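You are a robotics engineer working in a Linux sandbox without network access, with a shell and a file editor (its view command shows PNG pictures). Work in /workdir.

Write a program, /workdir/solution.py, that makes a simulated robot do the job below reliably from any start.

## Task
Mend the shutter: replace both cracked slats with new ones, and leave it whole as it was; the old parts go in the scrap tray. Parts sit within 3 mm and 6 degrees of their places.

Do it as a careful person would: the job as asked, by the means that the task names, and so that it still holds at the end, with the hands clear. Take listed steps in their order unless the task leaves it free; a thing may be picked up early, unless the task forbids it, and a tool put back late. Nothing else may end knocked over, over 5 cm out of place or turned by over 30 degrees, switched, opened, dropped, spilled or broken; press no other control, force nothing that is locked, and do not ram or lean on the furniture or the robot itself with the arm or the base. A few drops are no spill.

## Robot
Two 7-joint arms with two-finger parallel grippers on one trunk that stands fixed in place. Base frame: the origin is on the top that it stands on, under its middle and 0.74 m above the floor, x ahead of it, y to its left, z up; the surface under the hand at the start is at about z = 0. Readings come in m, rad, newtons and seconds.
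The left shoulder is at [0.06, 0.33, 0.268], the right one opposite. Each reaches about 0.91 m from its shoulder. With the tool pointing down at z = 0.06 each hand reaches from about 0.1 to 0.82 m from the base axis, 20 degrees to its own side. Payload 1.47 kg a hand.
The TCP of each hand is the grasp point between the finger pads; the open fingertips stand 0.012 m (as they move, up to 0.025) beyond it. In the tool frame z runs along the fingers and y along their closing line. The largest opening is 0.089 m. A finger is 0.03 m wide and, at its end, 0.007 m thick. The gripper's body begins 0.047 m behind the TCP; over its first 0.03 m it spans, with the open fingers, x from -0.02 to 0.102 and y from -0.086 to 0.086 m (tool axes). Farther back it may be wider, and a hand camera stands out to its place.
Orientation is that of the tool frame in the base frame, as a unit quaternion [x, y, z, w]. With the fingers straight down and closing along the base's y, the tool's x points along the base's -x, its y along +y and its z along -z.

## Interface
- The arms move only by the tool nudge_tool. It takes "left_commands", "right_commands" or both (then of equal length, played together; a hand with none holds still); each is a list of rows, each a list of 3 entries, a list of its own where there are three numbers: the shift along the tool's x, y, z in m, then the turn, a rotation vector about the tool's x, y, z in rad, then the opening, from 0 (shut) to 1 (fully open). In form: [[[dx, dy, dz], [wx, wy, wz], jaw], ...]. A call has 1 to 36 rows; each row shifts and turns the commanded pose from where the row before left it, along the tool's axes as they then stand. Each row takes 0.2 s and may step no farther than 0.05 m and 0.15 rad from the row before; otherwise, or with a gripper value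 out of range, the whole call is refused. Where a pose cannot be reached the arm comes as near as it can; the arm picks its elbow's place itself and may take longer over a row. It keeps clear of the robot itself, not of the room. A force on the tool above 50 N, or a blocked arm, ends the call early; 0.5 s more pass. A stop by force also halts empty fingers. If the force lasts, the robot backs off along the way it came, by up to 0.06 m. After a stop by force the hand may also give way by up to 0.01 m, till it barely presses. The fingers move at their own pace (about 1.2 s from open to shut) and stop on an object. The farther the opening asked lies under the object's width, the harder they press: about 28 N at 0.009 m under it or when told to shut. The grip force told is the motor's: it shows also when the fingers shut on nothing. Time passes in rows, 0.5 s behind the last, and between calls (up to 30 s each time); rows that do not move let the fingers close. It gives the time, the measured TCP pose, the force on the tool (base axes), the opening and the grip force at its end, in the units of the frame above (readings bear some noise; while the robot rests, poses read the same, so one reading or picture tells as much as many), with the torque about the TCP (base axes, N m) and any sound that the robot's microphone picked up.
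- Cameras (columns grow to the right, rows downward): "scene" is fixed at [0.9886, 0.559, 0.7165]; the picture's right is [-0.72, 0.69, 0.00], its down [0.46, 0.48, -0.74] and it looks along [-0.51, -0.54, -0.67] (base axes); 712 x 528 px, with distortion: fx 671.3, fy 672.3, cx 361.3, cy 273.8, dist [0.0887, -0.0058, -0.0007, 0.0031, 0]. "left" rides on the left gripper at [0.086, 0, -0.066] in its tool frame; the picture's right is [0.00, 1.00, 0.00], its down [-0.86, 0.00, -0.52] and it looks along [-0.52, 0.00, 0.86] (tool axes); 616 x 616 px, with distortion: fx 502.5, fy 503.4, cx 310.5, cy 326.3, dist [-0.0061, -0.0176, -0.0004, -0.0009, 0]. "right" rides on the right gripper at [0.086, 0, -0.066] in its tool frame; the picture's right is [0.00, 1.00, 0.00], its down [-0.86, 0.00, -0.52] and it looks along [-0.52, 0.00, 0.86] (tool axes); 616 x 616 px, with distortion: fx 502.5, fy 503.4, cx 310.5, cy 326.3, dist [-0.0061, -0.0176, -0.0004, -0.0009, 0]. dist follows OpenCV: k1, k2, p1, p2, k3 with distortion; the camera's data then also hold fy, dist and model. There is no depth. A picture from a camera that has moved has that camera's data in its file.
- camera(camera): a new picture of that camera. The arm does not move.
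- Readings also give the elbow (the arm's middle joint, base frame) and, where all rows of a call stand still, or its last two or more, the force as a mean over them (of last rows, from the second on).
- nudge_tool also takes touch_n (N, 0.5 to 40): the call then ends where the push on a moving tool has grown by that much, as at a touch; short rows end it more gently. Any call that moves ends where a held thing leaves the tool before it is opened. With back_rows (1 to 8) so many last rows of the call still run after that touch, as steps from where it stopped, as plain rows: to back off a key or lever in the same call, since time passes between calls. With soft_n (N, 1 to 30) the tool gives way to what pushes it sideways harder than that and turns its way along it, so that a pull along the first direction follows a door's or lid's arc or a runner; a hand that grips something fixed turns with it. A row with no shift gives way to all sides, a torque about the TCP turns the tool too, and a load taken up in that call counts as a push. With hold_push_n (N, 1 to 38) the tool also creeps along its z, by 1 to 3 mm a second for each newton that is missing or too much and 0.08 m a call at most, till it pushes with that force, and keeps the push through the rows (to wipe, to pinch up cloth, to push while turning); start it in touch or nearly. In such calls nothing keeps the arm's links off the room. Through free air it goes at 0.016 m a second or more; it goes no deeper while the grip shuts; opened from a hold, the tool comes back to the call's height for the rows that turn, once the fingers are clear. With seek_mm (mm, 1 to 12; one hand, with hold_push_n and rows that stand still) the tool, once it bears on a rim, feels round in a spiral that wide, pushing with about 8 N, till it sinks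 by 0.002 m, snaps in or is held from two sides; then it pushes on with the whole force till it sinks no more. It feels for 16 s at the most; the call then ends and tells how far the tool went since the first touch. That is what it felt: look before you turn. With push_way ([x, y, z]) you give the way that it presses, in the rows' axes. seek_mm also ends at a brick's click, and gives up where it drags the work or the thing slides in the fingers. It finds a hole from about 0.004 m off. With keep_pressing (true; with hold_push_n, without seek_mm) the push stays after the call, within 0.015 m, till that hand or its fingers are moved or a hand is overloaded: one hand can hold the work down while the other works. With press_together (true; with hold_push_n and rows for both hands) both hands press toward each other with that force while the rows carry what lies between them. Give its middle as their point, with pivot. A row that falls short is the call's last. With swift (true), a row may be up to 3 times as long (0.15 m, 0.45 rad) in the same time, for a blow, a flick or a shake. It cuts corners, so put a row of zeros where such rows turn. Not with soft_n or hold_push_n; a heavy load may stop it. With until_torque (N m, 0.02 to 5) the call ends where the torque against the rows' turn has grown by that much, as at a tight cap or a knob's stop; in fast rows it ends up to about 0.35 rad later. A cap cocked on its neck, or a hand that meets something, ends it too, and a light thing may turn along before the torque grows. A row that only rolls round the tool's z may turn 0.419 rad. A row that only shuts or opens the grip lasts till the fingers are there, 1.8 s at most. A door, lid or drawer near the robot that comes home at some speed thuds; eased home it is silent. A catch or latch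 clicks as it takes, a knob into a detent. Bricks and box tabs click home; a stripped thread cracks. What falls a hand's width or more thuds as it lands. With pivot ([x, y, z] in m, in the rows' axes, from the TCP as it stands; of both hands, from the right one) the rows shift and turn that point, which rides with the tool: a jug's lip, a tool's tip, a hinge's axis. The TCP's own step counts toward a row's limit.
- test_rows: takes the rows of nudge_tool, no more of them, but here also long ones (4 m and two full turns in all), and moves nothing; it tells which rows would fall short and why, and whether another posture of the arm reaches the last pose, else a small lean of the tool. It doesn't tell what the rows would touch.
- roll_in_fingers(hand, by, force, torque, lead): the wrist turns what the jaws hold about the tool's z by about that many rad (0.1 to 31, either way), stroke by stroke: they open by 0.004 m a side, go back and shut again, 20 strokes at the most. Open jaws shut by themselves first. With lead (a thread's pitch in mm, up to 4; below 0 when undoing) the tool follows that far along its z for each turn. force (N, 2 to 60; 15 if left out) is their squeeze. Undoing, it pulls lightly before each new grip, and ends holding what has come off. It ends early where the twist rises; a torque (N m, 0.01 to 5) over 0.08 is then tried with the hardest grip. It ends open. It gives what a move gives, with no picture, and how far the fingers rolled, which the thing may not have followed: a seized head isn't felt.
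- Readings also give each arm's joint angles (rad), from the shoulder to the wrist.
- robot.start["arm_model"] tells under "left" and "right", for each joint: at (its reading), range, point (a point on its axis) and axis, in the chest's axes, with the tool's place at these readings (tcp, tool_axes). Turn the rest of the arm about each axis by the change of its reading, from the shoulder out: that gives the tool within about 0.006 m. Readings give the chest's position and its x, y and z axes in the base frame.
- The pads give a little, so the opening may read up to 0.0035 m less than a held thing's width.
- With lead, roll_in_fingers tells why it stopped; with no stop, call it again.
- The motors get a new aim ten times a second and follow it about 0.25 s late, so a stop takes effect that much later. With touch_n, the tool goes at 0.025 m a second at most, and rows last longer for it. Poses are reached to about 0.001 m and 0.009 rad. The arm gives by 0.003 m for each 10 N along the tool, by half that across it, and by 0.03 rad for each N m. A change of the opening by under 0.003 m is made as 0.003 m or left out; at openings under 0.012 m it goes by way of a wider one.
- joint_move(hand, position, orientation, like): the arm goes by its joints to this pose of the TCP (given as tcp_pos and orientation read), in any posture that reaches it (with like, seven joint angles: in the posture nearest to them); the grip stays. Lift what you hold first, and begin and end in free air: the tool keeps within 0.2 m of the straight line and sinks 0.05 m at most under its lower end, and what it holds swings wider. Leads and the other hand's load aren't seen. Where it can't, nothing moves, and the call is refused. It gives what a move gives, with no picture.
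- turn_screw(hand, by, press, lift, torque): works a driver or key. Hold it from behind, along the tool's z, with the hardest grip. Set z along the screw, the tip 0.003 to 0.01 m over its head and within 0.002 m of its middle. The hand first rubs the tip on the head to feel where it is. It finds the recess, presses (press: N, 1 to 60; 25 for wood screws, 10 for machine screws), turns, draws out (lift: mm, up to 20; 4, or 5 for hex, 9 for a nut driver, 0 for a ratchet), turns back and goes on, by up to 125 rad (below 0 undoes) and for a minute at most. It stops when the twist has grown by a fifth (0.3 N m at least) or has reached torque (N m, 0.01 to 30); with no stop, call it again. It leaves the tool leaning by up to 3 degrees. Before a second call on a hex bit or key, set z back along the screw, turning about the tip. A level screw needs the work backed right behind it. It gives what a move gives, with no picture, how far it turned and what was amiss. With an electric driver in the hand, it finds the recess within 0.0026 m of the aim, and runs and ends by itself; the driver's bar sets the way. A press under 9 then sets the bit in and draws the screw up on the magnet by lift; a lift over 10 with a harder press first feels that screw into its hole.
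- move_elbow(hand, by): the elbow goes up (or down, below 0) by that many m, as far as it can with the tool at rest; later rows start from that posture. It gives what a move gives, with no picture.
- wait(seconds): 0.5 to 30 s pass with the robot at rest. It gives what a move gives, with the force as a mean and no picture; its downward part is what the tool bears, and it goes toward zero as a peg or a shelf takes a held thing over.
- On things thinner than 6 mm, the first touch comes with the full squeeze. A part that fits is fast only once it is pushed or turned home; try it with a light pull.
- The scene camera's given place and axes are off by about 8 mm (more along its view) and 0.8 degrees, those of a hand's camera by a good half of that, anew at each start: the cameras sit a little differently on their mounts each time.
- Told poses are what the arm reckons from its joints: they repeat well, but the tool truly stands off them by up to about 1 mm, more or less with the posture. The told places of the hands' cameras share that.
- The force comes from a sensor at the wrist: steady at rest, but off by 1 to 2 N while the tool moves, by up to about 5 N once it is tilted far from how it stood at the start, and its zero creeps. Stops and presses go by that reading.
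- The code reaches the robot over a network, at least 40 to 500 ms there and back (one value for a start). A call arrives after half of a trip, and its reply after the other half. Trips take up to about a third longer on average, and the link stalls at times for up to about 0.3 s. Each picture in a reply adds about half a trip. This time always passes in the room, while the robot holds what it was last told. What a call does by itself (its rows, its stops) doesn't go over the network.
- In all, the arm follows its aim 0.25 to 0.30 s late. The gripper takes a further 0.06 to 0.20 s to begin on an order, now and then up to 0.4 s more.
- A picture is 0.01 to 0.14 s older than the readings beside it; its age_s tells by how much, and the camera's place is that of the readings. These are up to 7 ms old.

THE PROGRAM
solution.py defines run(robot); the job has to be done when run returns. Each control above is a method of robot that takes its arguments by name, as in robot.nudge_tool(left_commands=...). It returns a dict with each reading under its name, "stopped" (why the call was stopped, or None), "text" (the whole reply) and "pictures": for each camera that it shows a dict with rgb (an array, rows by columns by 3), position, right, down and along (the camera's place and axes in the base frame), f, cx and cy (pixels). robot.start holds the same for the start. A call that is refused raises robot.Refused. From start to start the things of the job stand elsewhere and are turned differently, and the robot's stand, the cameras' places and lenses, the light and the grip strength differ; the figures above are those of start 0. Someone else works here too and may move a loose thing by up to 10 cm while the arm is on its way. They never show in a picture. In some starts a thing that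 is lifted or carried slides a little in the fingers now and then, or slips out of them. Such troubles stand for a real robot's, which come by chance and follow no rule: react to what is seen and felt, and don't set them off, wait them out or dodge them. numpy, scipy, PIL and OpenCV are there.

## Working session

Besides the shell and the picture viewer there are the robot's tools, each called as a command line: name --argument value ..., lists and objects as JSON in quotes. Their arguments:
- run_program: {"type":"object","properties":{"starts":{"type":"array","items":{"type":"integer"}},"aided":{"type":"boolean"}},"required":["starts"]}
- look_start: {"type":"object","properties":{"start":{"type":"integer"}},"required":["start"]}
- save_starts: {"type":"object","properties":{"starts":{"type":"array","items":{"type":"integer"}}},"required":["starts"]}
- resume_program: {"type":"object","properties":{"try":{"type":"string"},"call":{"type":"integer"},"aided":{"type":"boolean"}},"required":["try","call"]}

Start 0 reads:
time_s: 0.0
left_tcp_pos: [0.3917, 0.2472, 0.3092]
left_orientation: [0.0, 1.0, 0.0, 0.0]
left_ft_force: [0.0, 0.0, 0.0]
left_ft_torque: [0.0, 0.0, 0.0]
left_opening: 0.0889
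left_gripper_force: 0.0
left_joint angles: [1.194, -0.667, -0.7, 2.232, -0.414, 1.459, -2.485]
left_elbow: [0.0369, 0.4823, 0.523]
right_tcp_pos: [0.4272, -0.179, 0.2976]
right_orientation: [0.001, 1.0, 0.0, 0.001]
right_ft_force: [0.0, 0.0, 0.0]
right_ft_torque: [0.0, 0.0, 0.0]
right_opening: 0.0889
right_gripper_force: 0.1
right_joint angles: [1.429, -0.463, -0.857, 2.114, -0.353, 1.356, -2.436]
right_elbow: [0.0851, -0.4351, 0.5458]
chest position: [0.0003, 0.0001, 0.2678]
chest axes: [[1.0, -0.0004, 0.0], [0.0004, 1.0, 0.0], [0.0, 0.0, 1.0]]
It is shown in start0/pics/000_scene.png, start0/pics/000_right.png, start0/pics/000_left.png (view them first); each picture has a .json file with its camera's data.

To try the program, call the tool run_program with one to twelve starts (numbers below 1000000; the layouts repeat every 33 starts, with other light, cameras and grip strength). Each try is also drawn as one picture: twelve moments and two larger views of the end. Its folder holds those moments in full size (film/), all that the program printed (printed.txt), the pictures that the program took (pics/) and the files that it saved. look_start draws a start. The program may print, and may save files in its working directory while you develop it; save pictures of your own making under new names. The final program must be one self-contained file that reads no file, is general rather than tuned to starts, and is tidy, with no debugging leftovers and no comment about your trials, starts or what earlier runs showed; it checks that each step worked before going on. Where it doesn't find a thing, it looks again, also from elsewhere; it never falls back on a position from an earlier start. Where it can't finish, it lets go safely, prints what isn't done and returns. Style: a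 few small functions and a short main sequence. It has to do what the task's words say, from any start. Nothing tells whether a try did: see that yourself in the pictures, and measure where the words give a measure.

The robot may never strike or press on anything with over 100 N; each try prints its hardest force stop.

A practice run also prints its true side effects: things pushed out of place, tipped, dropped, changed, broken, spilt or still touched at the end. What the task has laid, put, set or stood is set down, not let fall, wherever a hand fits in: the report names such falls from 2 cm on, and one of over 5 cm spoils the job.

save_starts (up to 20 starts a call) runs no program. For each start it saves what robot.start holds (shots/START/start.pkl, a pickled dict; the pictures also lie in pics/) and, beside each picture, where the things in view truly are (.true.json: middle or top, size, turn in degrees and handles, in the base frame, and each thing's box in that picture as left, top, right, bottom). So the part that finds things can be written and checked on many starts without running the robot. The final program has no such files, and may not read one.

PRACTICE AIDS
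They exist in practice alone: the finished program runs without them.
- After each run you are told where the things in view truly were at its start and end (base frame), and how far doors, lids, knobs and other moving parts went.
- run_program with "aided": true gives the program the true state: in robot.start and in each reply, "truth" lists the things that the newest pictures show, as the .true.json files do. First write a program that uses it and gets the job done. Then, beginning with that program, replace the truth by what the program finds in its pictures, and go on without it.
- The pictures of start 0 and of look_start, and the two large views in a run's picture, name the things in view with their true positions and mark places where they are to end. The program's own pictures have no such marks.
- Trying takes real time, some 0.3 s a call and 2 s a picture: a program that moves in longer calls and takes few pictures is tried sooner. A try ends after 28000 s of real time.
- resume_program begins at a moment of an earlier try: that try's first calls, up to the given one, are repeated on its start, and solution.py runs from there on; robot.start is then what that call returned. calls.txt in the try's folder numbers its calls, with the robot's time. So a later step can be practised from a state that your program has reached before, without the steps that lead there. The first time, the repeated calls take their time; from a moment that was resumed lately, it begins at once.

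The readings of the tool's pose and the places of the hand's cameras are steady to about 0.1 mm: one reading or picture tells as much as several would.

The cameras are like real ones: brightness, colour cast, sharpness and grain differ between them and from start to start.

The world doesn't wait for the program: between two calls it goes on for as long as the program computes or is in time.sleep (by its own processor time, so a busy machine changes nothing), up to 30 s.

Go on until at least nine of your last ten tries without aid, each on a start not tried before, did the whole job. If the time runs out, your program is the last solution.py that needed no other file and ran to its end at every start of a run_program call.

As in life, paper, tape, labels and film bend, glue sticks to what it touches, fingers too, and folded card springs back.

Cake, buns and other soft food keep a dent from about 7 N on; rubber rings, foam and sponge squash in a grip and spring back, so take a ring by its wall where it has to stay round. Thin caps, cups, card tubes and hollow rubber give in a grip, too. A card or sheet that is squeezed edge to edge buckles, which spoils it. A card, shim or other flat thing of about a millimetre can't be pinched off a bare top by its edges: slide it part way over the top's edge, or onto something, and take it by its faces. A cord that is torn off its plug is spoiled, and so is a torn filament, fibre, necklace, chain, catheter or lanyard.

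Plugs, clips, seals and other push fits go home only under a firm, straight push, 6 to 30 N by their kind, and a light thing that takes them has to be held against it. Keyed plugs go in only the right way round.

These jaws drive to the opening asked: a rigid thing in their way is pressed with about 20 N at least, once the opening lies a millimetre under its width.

```bash
cd /workdir; ls -laR . | head -50; cat start0/pics/*.json; nproc; free -g; python3 -c "import cv2, scipy, numpy; print(cv2.__version__, scipy.__version__, numpy.__version__)"
```

```text
.:
total 16
drwxr-xr-x  4 agent agent 4096 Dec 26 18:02 .
drwxr-xr-x 22 root  root  4096 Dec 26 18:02 ..
drwxr-xr-x  2 agent agent 4096 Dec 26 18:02 pics
drwxr-xr-x  3 agent agent 4096 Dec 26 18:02 start0

./pics:
total 8
drwxr-xr-x 2 agent agent 4096 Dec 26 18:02 .
drwxr-xr-x 4 agent agent 4096 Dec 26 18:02 ..

./start0:
total 12
drwxr-xr-x 3 agent agent 4096 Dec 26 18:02 .
drwxr-xr-x 4 agent agent 4096 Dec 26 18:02 ..
drwxr-xr-x 2 agent agent 4096 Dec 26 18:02 pics

./start0/pics:
total 1440
drwxr-xr-x 2 agent agent   4096 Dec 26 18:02 .
drwxr-xr-x 3 agent agent   4096 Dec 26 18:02 ..
-rw-r--r-- 1 agent agent    271 Jan  1  1970 000_left.json
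-rw-r--r-- 1 agent agent 417612 Jan  1  1970 000_left.png
-rw-r--r-- 1 agent agent    278 Jan  1  1970 000_right.json
-rw-r--r-- 1 agent agent 474325 Jan  1  1970 000_right.png
-rw-r--r-- 1 agent agent    274 Jan  1  1970 000_scene.json
-rw-r--r-- 1 agent agent 561110 Jan  1  1970 000_scene.png
{"position": [0.3059, 0.2471, 0.375], "right": [0.0009, 1.0, 0.0005], "down": [0.856, -0.001, 0.517], "along": [0.517, -0.0001, -0.856], "f": 502.5, "cx": 310.5, "cy": 326.3, "fy": 503.4, "dist": [-0.0061, -0.0176, -0.0004, -0.0009, 0], "model": "radial", "age_s": 0.119}{"position": [0.3405, -0.1783, 0.3634], "right": [0.0016, 1.0, 0.0008], "down": [0.8558, -0.0017, 0.5173], "along": [0.5173, -0.0001, -0.8558], "f": 502.5, "cx": 310.5, "cy": 326.3, "fy": 503.4, "dist": [-0.0061, -0.0176, -0.0004, -0.0009, 0], "model": "radial", "age_s": 0.106}{"position": [0.9886, 0.559, 0.7165], "right": [-0.7249, 0.6888, 0.0], "down": [0.46, 0.4841, -0.7443], "along": [-0.5127, -0.5396, -0.6678], "f": 671.3, "cx": 361.3, "cy": 273.8, "fy": 672.3, "dist": [0.0887, -0.0058, -0.0007, 0.0031, 0], "model": "radial", "age_s": 0.097}2
               total        used        free      shared  buff/cache   available
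Mem:               3           0           3           0           0           3
Swap:              0           0           0
4.12.0 1.16.1 2.3.5
```

View /workdir/start0/pics/000_scene.png

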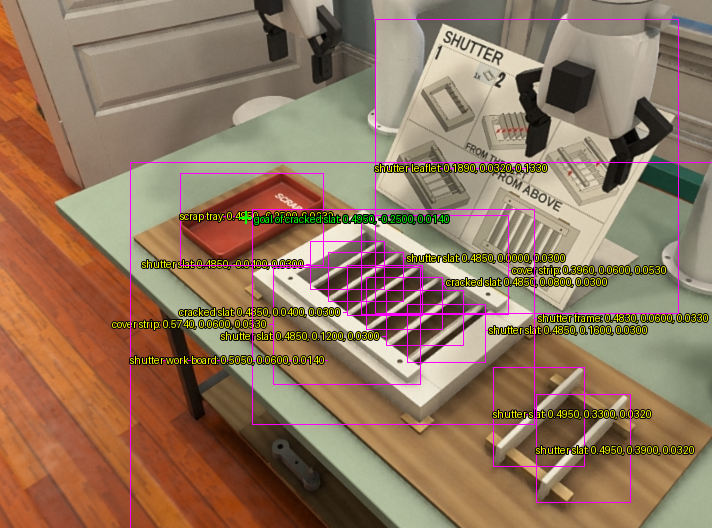

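View /workdir/start0/pics/000_right.png

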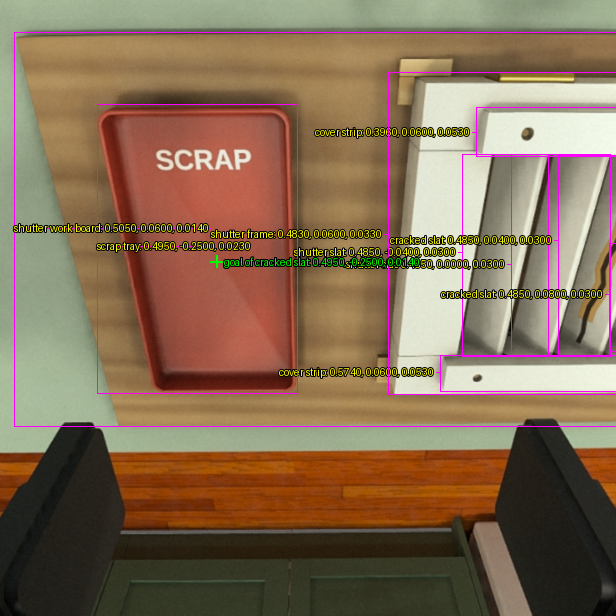

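View /workdir/start0/pics/000_left.png

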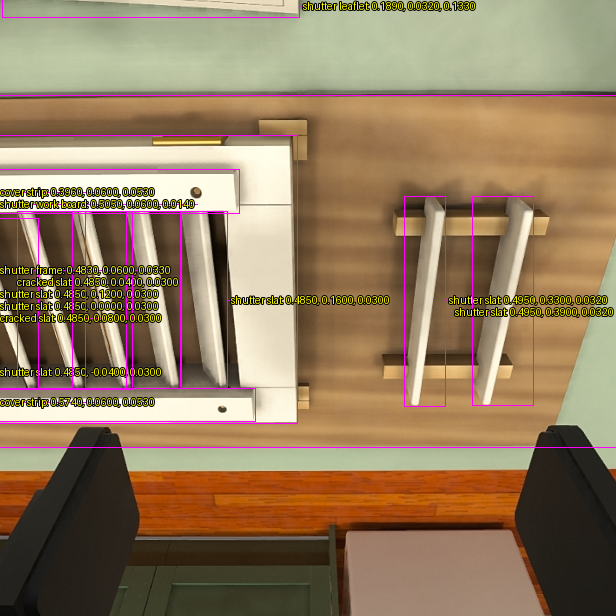

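save_starts --starts '[0,1,2,3,4,5,6,7,8,9,10,11,12,13,14,15,16,17,18,19]'

```text
shots/0: start.pkl, pics/000_scene.true.json, pics/000_right.true.json, pics/000_left.true.json
shots/1: start.pkl, pics/000_scene.true.json, pics/000_right.true.json, pics/000_left.true.json
shots/2: start.pkl, pics/000_scene.true.json, pics/000_right.true.json, pics/000_left.true.json
shots/3: start.pkl, pics/000_scene.true.json, pics/000_right.true.json, pics/000_left.true.json
shots/4: start.pkl, pics/000_scene.true.json, pics/000_right.true.json, pics/000_left.true.json
shots/5: start.pkl, pics/000_scene.true.json, pics/000_right.true.json, pics/000_left.true.json
shots/6: start.pkl, pics/000_scene.true.json, pics/000_right.true.json, pics/000_left.true.json
shots/7: start.pkl, pics/000_scene.true.json, pics/000_right.true.json, pics/000_left.true.json
shots/8: start.pkl, pics/000_scene.true.json, pics/000_right.true.json, pics/000_left.true.json
shots/9: start.pkl, pics/000_scene.true.json, pics/000_right.true.json, pics/000_left.true.json
shots/10: start.pkl, pics/000_scene.true.json, pics/000_right.true.json, pics/000_left.true.json
shots/11: start.pkl, pics/000_scene.true.json, pics/000_right.true.json, pics/000_left.true.json
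shots/12: start.pkl, pics/000_scene.true.json, pics/000_right.true.json, pics/000_left.true.json
shots/13: start.pkl, pics/000_scene.true.json, pics/000_right.true.json, pics/000_left.true.json
shots/14: start.pkl, pics/000_scene.true.json, pics/000_right.true.json, pics/000_left.true.json
shots/15: start.pkl, pics/000_scene.true.json, pics/000_right.true.json, pics/000_left.true.json
shots/16: start.pkl, pics/000_scene.true.json, pics/000_right.true.json, pics/000_left.true.json
shots/17: start.pkl, pics/000_scene.true.json, pics/000_right.true.json, pics/000_left.true.json
shots/18: start.pkl, pics/000_scene.true.json, pics/000_right.true.json, pics/000_left.true.json
shots/19: start.pkl, pics/000_scene.true.json, pics/000_right.true.json, pics/000_left.true.json
```

save_starts --starts '[20,21,22,23,24,25,26,27,28,29,30,31,32]'

```text
shots/20: start.pkl, pics/000_scene.true.json, pics/000_right.true.json, pics/000_left.true.json
shots/21: start.pkl, pics/000_scene.true.json, pics/000_right.true.json, pics/000_left.true.json
shots/22: start.pkl, pics/000_scene.true.json, pics/000_right.true.json, pics/000_left.true.json
shots/23: start.pkl, pics/000_scene.true.json, pics/000_right.true.json, pics/000_left.true.json
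shots/24: start.pkl, pics/000_scene.true.json, pics/000_right.true.json, pics/000_left.true.json
shots/25: start.pkl, pics/000_scene.true.json, pics/000_right.true.json, pics/000_left.true.json
shots/26: start.pkl, pics/000_scene.true.json, pics/000_right.true.json, pics/000_left.true.json
shots/27: start.pkl, pics/000_scene.true.json, pics/000_right.true.json, pics/000_left.true.json
shots/28: start.pkl, pics/000_scene.true.json, pics/000_right.true.json, pics/000_left.true.json
shots/29: start.pkl, pics/000_scene.true.json, pics/000_right.true.json, pics/000_left.true.json
shots/30: start.pkl, pics/000_scene.true.json, pics/000_right.true.json, pics/000_left.true.json
shots/31: start.pkl, pics/000_scene.true.json, pics/000_right.true.json, pics/000_left.true.json
shots/32: start.pkl, pics/000_scene.true.json, pics/000_right.true.json, pics/000_left.true.json
```

```bash
cd /workdir; ls -R shots/0; cat shots/0/pics/000_scene.true.json; python3 -c "
import pickle
s=pickle.load(open('shots/0/start.pkl','rb'))
for k,v in s.items():
    if k=='pictures':
        for c,p in v.items(): print(c,{a:(b if a!='rgb' else b.shape) for a,b in p.items()})
    else: print(k,v)
"
```

```text
shots/0:
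pics
start.pkl

shots/0/pics:
000_left.json
000_left.png
000_left.true.json
000_right.json
000_right.png
000_right.true.json
000_scene.json
000_scene.png
000_scene.true.json
{"time_s": 0.0, "things": [{"name": "shutter slat", "centre": [0.485, -0.04, 0.03], "size": [0.036, 0.168, 0.007], "yaw": 90.0, "tilt": 55, "foot_top_z": [0.013, 0.046], "box": [310, 241, 384, 289]}, {"name": "shutter slat", "centre": [0.485, 0.0, 0.03], "size": [0.036, 0.168, 0.007], "yaw": 90.0, "tilt": 55, "foot_top_z": [0.013, 0.046], "box": [328, 252, 403, 301]}, {"name": "shutter slat", "centre": [0.495, 0.33, 0.032], "size": [0.036, 0.168, 0.007], "yaw": -174.0, "tilt": 90, "foot_top_z": [0.014, 0.05], "box": [493, 367, 584, 466]}, {"name": "shutter slat", "centre": [0.495, 0.39, 0.032], "size": [0.036, 0.168, 0.007], "yaw": -174.0, "tilt": 90, "foot_top_z": [0.014, 0.05], "box": [536, 394, 630, 502]}, {"name": "shutter slat", "centre": [0.485, 0.12, 0.03], "size": [0.036, 0.168, 0.007], "yaw": 90.0, "tilt": 55, "foot_top_z": [0.013, 0.046], "box": [386, 290, 463, 345]}, {"name": "shutter slat", "centre": [0.485, 0.16, 0.03], "size": [0.036, 0.168, 0.007], "yaw": 90.0, "tilt": 55, "foot_top_z": [0.013, 0.046], "box": [407, 304, 485, 362]}, {"name": "cover strip", "centre": [0.574, 0.06, 0.053], "size": [0.27, 0.024, 0.013], "yaw": 90.0, "tilt": 0, "foot_top_z": [0.046, 0.059], "box": [273, 267, 420, 384]}, {"name": "cover strip", "centre": [0.396, 0.06, 0.053], "size": [0.27, 0.024, 0.013], "yaw": 90.0, "tilt": 0, "foot_top_z": [0.046, 0.059], "box": [361, 215, 508, 314]}, {"name": "cracked slat", "centre": [0.485, 0.04, 0.03], "size": [0.036, 0.168, 0.007], "yaw": 90.0, "tilt": 55, "foot_top_z": [0.013, 0.046], "box": [347, 265, 422, 315]}, {"name": "cracked slat", "centre": [0.485, 0.08, 0.03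], "size": [0.036, 0.168, 0.007], "yaw": 90.0, "tilt": 55, "foot_top_z": [0.013, 0.046], "box": [366, 277, 442, 329]}, {"name": "scrap tray", "top": [0.495, -0.25, 0.014], "size": [0.114, 0.214], "yaw": 90.0}, {"name": "scrap tray", "centre": [0.495, -0.25, 0.023], "size": [0.12, 0.22, 0.025], "yaw": 90.0, "tilt": 0, "foot_top_z": [0.01, 0.035], "box": [180, 173, 323, 265]}, {"name": "shutter frame", "centre": [0.483, 0.06, 0.033], "size": [0.34, 0.235, 0.045], "yaw": 90.0, "tilt": 0, "foot_top_z": [0.01, 0.055], "box": [252, 209, 534, 424]}, {"name": "shutter leaflet", "centre": [0.189, 0.032, 0.133], "size": [0.42, 0.193, 0.265], "yaw": 87.0, "tilt": 0, "foot_top_z": [0.0, 0.265], "box": [375, 19, 678, 313]}, {"name": "shutter work board", "centre": [0.505, 0.06, 0.014], "size": [0.84, 0.32, 0.028], "yaw": 90.0, "tilt": 0, "foot_top_z": [0.0, 0.028], "box": [130, 162, 720, 556]}]}stopped None
text time_s: 0.0
left_tcp_pos: [0.3917, 0.2472, 0.3092]
left_orientation: [0.0, 1.0, 0.0, 0.0]
left_ft_force: [0.0, 0.0, 0.0]
left_ft_torque: [0.0, 0.0, 0.0]
left_opening: 0.0889
left_gripper_force: 0.0
left_joint angles: [1.194, -0.667, -0.7, 2.232, -0.414, 1.459, -2.485]
left_elbow: [0.0369, 0.4823, 0.523]
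right_tcp_pos: [0.4272, -0.179, 0.2976]
right_orientation: [0.001, 1.0, 0.0, 0.001]
right_ft_force: [0.0, 0.0, 0.0]
right_ft_torque: [0.0, 0.0, 0.0]
right_opening: 0.0889
right_gripper_force: 0.1
right_joint angles: [1.429, -0.463, -0.857, 2.114, -0.353, 1.356, -2.436]
right_elbow: [0.0851, -0.4351, 0.5458]
chest position: [0.0003, 0.0001, 0.2678]
chest axes: [[1.0, -0.0004, 0.0], [0.0004, 1.0, 0.0], [0.0, 0.0, 1.0]]
time_s 0.0
left_tcp_pos [0.3917, 0.2472, 0.3092]
left_orientation [0.0, 1.0, 0.0, 0.0]
left_ft_force [0.0, 0.0, 0.0]
left_ft_torque [0.0, 0.0, 0.0]
left_opening 0.0889
left_gripper_force 0.0
left_joint angles [1.194, -0.667, -0.7, 2.232, -0.414, 1.459, -2.485]
left_elbow [0.0369, 0.4823, 0.523]
right_tcp_pos [0.4272, -0.179, 0.2976]
right_orientation [0.001, 1.0, 0.0, 0.001]
right_ft_force [0.0, 0.0, 0.0]
right_ft_torque [0.0, 0.0, 0.0]
right_opening 0.0889
right_gripper_force 0.1
right_joint angles [1.429, -0.463, -0.857, 2.114, -0.353, 1.356, -2.436]
right_elbow [0.0851, -0.4351, 0.5458]
chest position [0.0003, 0.0001, 0.2678]
chest axes [[1.0, -0.0004, 0.0], [0.0004, 1.0, 0.0], [0.0, 0.0, 1.0]]
scene {'position': array([0.9886, 0.559 , 0.7165]), 'right': array([-0.7249,  0.6888,  0.    ]), 'down': array([ 0.46  ,  0.4841, -0.7443]), 'along': array([-0.5127, -0.5396, -0.6678]), 'f': 671.3, 'cx': 361.3, 'cy': 273.8, 'fy': 672.3, 'dist': array([ 0.0887, -0.0058, -0.0007,  0.0031,  0.    ]), 'model': 'radial', 'age_s': 0.097, 'rgb': (528, 712, 3)}
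right {'position': array([ 0.3405, -0.1783,  0.3634]), 'right': array([1.6e-03, 1.0e+00, 8.0e-04]), 'down': array([ 0.8558, -0.0017,  0.5173]), 'along': array([ 5.173e-01, -1.000e-04, -8.558e-01]), 'f': 502.5, 'cx': 310.5, 'cy': 326.3, 'fy': 503.4, 'dist': array([-0.0061, -0.0176, -0.0004, -0.0009,  0.    ]), 'model': 'radial', 'age_s': 0.106, 'rgb': (616, 616, 3)}
left {'position': array([0.3059, 0.2471, 0.375 ]), 'right': array([9.e-04, 1.e+00, 5.e-04]), 'down': array([ 0.856, -0.001,  0.517]), 'along': array([ 5.17e-01, -1.00e-04, -8.56e-01]), 'f': 502.5, 'cx': 310.5, 'cy': 326.3, 'fy': 503.4, 'dist': array([-0.0061, -0.0176, -0.0004, -0.0009,  0.    ]), 'model': 'radial', 'age_s': 0.119, 'rgb': (616, 616, 3)}
arm_model {'left': {'at': [1.19363, -0.66654, -0.70058, 2.23315, -0.41329, 1.45979, -2.485], 'range': [[-3.05433, 3.05433], [-2.02458, 2.05949], [-3.05433, 3.05433], [-0.05236, 3.15905], [-3.05433, 3.05433], [-1.65806, 3.10669], [-3.05433, 3.05433]], 'point': [[0.06, 0.33, 0.0], [0.06, 0.33, 0.0], [-0.0067, 0.4984, 0.2303], [0.0364, 0.4816, 0.2551], [0.3311, 0.2936, 0.2878], [0.3311, 0.2936, 0.2878], [0.3914, 0.2472, 0.1909]], 'axis': [[0.0, 0.0, -1.0], [0.9297, 0.3683, 0.0], [0.2277, -0.5749, -0.7859], [0.5242, 0.7526, -0.3986], [-0.7871, 0.6068, 0.1105], [0.6106, 0.792, 0.0006], [-0.0005, -0.0004, 1.0]], 'slides': [False, False, False, False, False, False, False], 'tcp': [0.3915, 0.2473, 0.0411], 'tool_axes': [[-1.0, 0.0002, -0.0005], [0.0002, 1.0, 0.0004], [0.0005, 0.0004, -1.0]]}, 'right': {'at': [1.42873, -0.46251, -0.85626, 2.1129, -0.35256, 1.35682, -2.43578], 'range': [[-3.05433, 3.05433], [-2.02458, 2.05949], [-3.05433, 3.05433], [-0.05236, 3.15905], [-3.05433, 3.05433], [-1.65806, 3.10669], [-3.05433, 3.05433]], 'point': [[0.06, -0.33, 0.0], [0.06, -0.33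, 0.0], [0.0415, -0.4594, 0.2622], [0.0851, -0.4346, 0.2776], [0.3691, -0.228, 0.2764], [0.3691, -0.228, 0.2764], [0.4271, -0.1787, 0.1794]], 'axis': [[0.0, 0.0, 1.0], [-0.9899, 0.1416, 0.0], [-0.0632, -0.4418, 0.8949], [-0.5529, 0.762, 0.3371], [0.7444, 0.6335, -0.2112], [-0.6482, 0.7615, -0.0005], [0.0012, 0.0004, -1.0]], 'slides': [False, False, False, False, False, False, False], 'tcp': [0.4272, -0.1786, 0.0297], 'tool_axes': [[-1.0, 0.0007, -0.0012], [0.0007, 1.0, 0.0004], [0.0012, 0.0004, -1.0]]}}
```

View /workdir/shots/0/pics/000_scene.png

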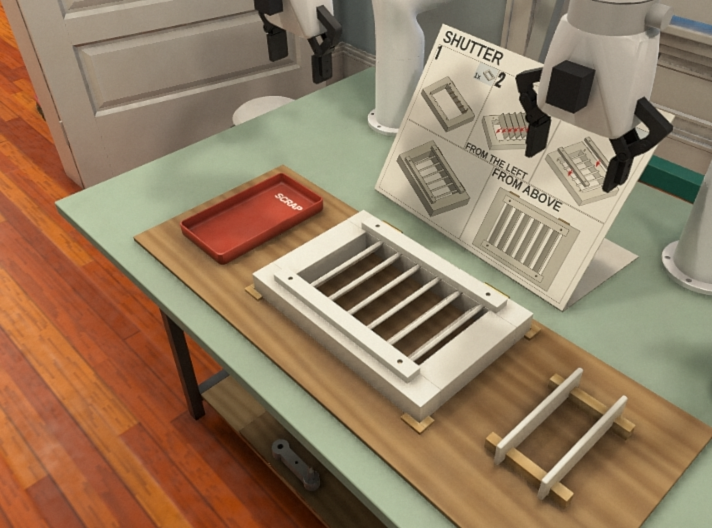

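```bash
cd /workdir; mkdir -p v; cat > sheet.py <<'E'
import sys, cv2, numpy as np
def sheet(files, out, cols, scale=1.0, crop=None):
    ims=[]
    for f in files:
        im=cv2.imread(f) if isinstance(f,str) else f
        if crop: im=im[crop[1]:crop[3],crop[0]:crop[2]]
        im=cv2.resize(im,None,fx=scale,fy=scale,interpolation=cv2.INTER_AREA if scale<1 else cv2.INTER_CUBIC)
        if isinstance(f,str): cv2.putText(im,f[-28:],(3,14),0,0.45,(0,255,255),1)
        ims.append(im)
    h=max(i.shape[0] for i in ims); w=max(i.shape[1] for i in ims)
    rows=(len(ims)+cols-1)//cols
    S=np.zeros((rows*h,cols*w,3),np.uint8)
    for k,i in enumerate(ims): S[k//cols*h:k//cols*h+i.shape[0],k%cols*w:k%cols*w+i.shape[1]]=i
    cv2.imwrite(out,S)
E
python3 -c "
from sheet import *
sheet([f'shots/{i}/pics/000_scene.png' for i in range(1,13)],'v/a.png',3,0.8)
sheet(['shots/0/pics/000_scene.png'],'v/b.png',1,4,(370,10,690,320))
"
python3 - <<'E'
import json
for i in range(33):
    T=json.load(open(f'/workdir/shots/{i}/pics/000_scene.true.json'))['things']
    print(i)
    for n in ['shutter frame','cracked slat','shutter slat','cover strip','scrap tray','shutter leaflet','shutter work board']:
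        L=[t for t in T if t['name']==n and 'centre' in t]
        if n=='shutter slat': print('   nslat',len(L)); L=[t for t in L if t['tilt']>80]
        if i<4 or n in('shutter frame',): print('  ',n,[(t['centre'],t['size'],t['yaw'],t['tilt']) for t in L])
    print('   other',set(t['name'] for t in T)-{'shutter frame','cracked slat','shutter slat','cover strip','scrap tray','shutter leaflet','shutter work board'})
E
```

```text
0
   shutter frame [([0.483, 0.06, 0.033], [0.34, 0.235, 0.045], 90.0, 0)]
   cracked slat [([0.485, 0.04, 0.03], [0.036, 0.168, 0.007], 90.0, 55), ([0.485, 0.08, 0.03], [0.036, 0.168, 0.007], 90.0, 55)]
   nslat 6
   shutter slat [([0.495, 0.33, 0.032], [0.036, 0.168, 0.007], -174.0, 90), ([0.495, 0.39, 0.032], [0.036, 0.168, 0.007], -174.0, 90)]
   cover strip [([0.574, 0.06, 0.053], [0.27, 0.024, 0.013], 90.0, 0), ([0.396, 0.06, 0.053], [0.27, 0.024, 0.013], 90.0, 0)]
   scrap tray [([0.495, -0.25, 0.023], [0.12, 0.22, 0.025], 90.0, 0)]
   shutter leaflet [([0.189, 0.032, 0.133], [0.42, 0.193, 0.265], 87.0, 0)]
   shutter work board [([0.505, 0.06, 0.014], [0.84, 0.32, 0.028], 90.0, 0)]
   other set()
1
   shutter frame [([0.482, 0.01, 0.033], [0.34, 0.235, 0.045], 90.0, 0)]
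   cracked slat [([0.485, -0.01, 0.03], [0.036, 0.168, 0.007], 90.0, 55), ([0.485, 0.03, 0.03], [0.036, 0.168, 0.007], 90.0, 55)]
   nslat 6
   shutter slat [([0.495, 0.28, 0.032], [0.036, 0.168, 0.007], -174.0, 90), ([0.495, 0.34, 0.032], [0.036, 0.168, 0.007], -174.0, 90)]
   cover strip [([0.574, 0.01, 0.053], [0.27, 0.024, 0.013], 90.0, 0), ([0.396, 0.01, 0.053], [0.27, 0.024, 0.013], 90.0, 0)]
   scrap tray [([0.495, -0.3, 0.023], [0.12, 0.22, 0.025], 90.0, 0)]
   shutter leaflet [([0.184, -0.006, 0.133], [0.42, 0.193, 0.265], 90.0, 0)]
   shutter work board [([0.505, 0.01, 0.014], [0.84, 0.32, 0.028], 90.0, 0)]
   other set()
2
   shutter frame [([0.483, 0.01, 0.033], [0.34, 0.235, 0.045], 90.0, 0)]
   cracked slat [([0.485, -0.01, 0.03], [0.036, 0.168, 0.007], 90.0, 55), ([0.485, 0.03, 0.03], [0.036, 0.168, 0.007], 90.0, 55)]
   nslat 6
   shutter slat [([0.495, 0.28, 0.032], [0.036, 0.168, 0.007], -174.0, 90), ([0.495, 0.34, 0.032], [0.036, 0.168, 0.007], -174.0, 90)]
   cover strip [([0.574, 0.01, 0.053], [0.27, 0.024, 0.013], 90.0, 0), ([0.396, 0.01, 0.053], [0.27, 0.024, 0.013], 90.0, 0)]
   scrap tray [([0.495, -0.3, 0.023], [0.12, 0.22, 0.025], 90.0, 0)]
   shutter leaflet [([0.188, 0.057, 0.133], [0.42, 0.193, 0.265], 89.0, 0)]
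   shutter work board [([0.505, 0.01, 0.014], [0.84, 0.32, 0.028], 90.0, 0)]
   other set()
3
   shutter frame [([0.483, 0.01, 0.033], [0.34, 0.235, 0.045], 90.0, 0)]
   cracked slat [([0.485, -0.01, 0.03], [0.036, 0.168, 0.007], 90.0, 55), ([0.485, 0.03, 0.03], [0.036, 0.168, 0.007], 90.0, 55)]
   nslat 6
   shutter slat [([0.495, 0.28, 0.032], [0.036, 0.168, 0.007], -174.0, 90), ([0.495, 0.34, 0.032], [0.036, 0.168, 0.007], -174.0, 90)]
   cover strip [([0.574, 0.01, 0.053], [0.27, 0.024, 0.013], 90.0, 0), ([0.396, 0.01, 0.053], [0.27, 0.024, 0.013], 90.0, 0)]
   scrap tray [([0.495, -0.3, 0.023], [0.12, 0.22, 0.025], 90.0, 0)]
   shutter leaflet [([0.211, 0.037, 0.133], [0.42, 0.193, 0.265], 88.0, 0)]
   shutter work board [([0.505, 0.01, 0.014], [0.84, 0.32, 0.028], 90.0, 0)]
   other set()
4
   shutter frame [([0.483, 0.01, 0.033], [0.34, 0.235, 0.045], 90.0, 0)]
   nslat 6
   other set()
5
   shutter frame [([0.483, 0.06, 0.033], [0.34, 0.235, 0.045], 90.0, 0)]
   nslat 6
   other set()
6
   shutter frame [([0.483, 0.06, 0.033], [0.34, 0.235, 0.045], 90.0, 0)]
   nslat 6
   other set()
7
   shutter frame [([0.483, 0.06, 0.033], [0.34, 0.235, 0.045], 90.0, 0)]
   nslat 6
   other set()
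8
   shutter frame [([0.483, 0.06, 0.033], [0.34, 0.235, 0.045], 90.0, 0)]
   nslat 6
   other set()
9
   shutter frame [([0.454, 0.055, 0.033], [0.34, 0.235, 0.045], 45.0, 0)]
   nslat 6
   other set()
10
   shutter frame [([0.483, 0.16, 0.033], [0.34, 0.235, 0.045], 90.0, 0)]
   nslat 6
   other set()
11
   shutter frame [([0.454, -0.016, 0.033], [0.34, 0.235, 0.045], 45.0, 0)]
   nslat 6
   other set()
12
   shutter frame [([0.482, 0.06, 0.033], [0.34, 0.235, 0.045], 90.0, 0)]
   nslat 6
   other set()
13
   shutter frame [([0.483, 0.06, 0.033], [0.34, 0.235, 0.045], 90.0, 0)]
   nslat 6
   other set()
14
   shutter frame [([0.482, 0.06, 0.033], [0.34, 0.235, 0.045], 90.0, 0)]
   nslat 6
   other set()
15
   shutter frame [([0.384, 0.055, 0.033], [0.34, 0.235, 0.045], 45.0, 0)]
   nslat 6
   other {'washing tub'}
16
   shutter frame [([0.483, 0.06, 0.033], [0.34, 0.235, 0.045], 90.0, 0)]
   nslat 6
   other set()
17
   shutter frame [([0.455, 0.054, 0.033], [0.34, 0.235, 0.045], 45.0, 0)]
   nslat 6
   other set()
18
   shutter frame [([0.483, 0.06, 0.033], [0.34, 0.235, 0.045], 90.0, 0)]
   nslat 6
   other set()
19
   shutter frame [([0.483, 0.06, 0.033], [0.34, 0.235, 0.045], 90.0, 0)]
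   nslat 6
   other set()
20
   shutter frame [([0.483, 0.11, 0.033], [0.34, 0.235, 0.045], 90.0, 0)]
   nslat 6
   other set()
21
   shutter frame [([0.455, -0.016, 0.033], [0.34, 0.235, 0.045], 45.0, 0)]
   nslat 6
   other set()
22
   shutter frame [([0.454, 0.055, 0.033], [0.34, 0.235, 0.045], 45.0, 0)]
   nslat 6
   other set()
23
   shutter frame [([0.482, 0.06, 0.033], [0.34, 0.235, 0.045], 90.0, 0)]
   nslat 6
   other set()
24
   shutter frame [([0.482, 0.06, 0.033], [0.34, 0.235, 0.045], 90.0, 0)]
   nslat 6
   other set()
25
   shutter frame [([0.483, 0.01, 0.033], [0.34, 0.235, 0.045], 90.0, 0)]
   nslat 6
   other set()
26
   shutter frame [([0.454, 0.055, 0.033], [0.34, 0.235, 0.045], 45.0, 0)]
   nslat 6
   other set()
27
   shutter frame [([0.454, 0.055, 0.033], [0.34, 0.235, 0.045], 45.0, 0)]
   nslat 6
   other set()
28
   shutter frame [([0.483, 0.01, 0.033], [0.34, 0.235, 0.045], 90.0, 0)]
   nslat 6
   other set()
29
   shutter frame [([0.483, 0.01, 0.033], [0.34, 0.235, 0.045], 90.0, 0)]
   nslat 6
   other set()
30
   shutter frame [([0.433, 0.01, 0.033], [0.34, 0.235, 0.045], 90.0, 0)]
   nslat 6
   other set()
31
   shutter frame [([0.483, 0.06, 0.033], [0.34, 0.235, 0.045], 90.0, 0)]
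   nslat 6
   other set()
32
   shutter frame [([0.433, 0.06, 0.033], [0.34, 0.235, 0.045], 90.0, 0)]
   nslat 6
   other set()
```

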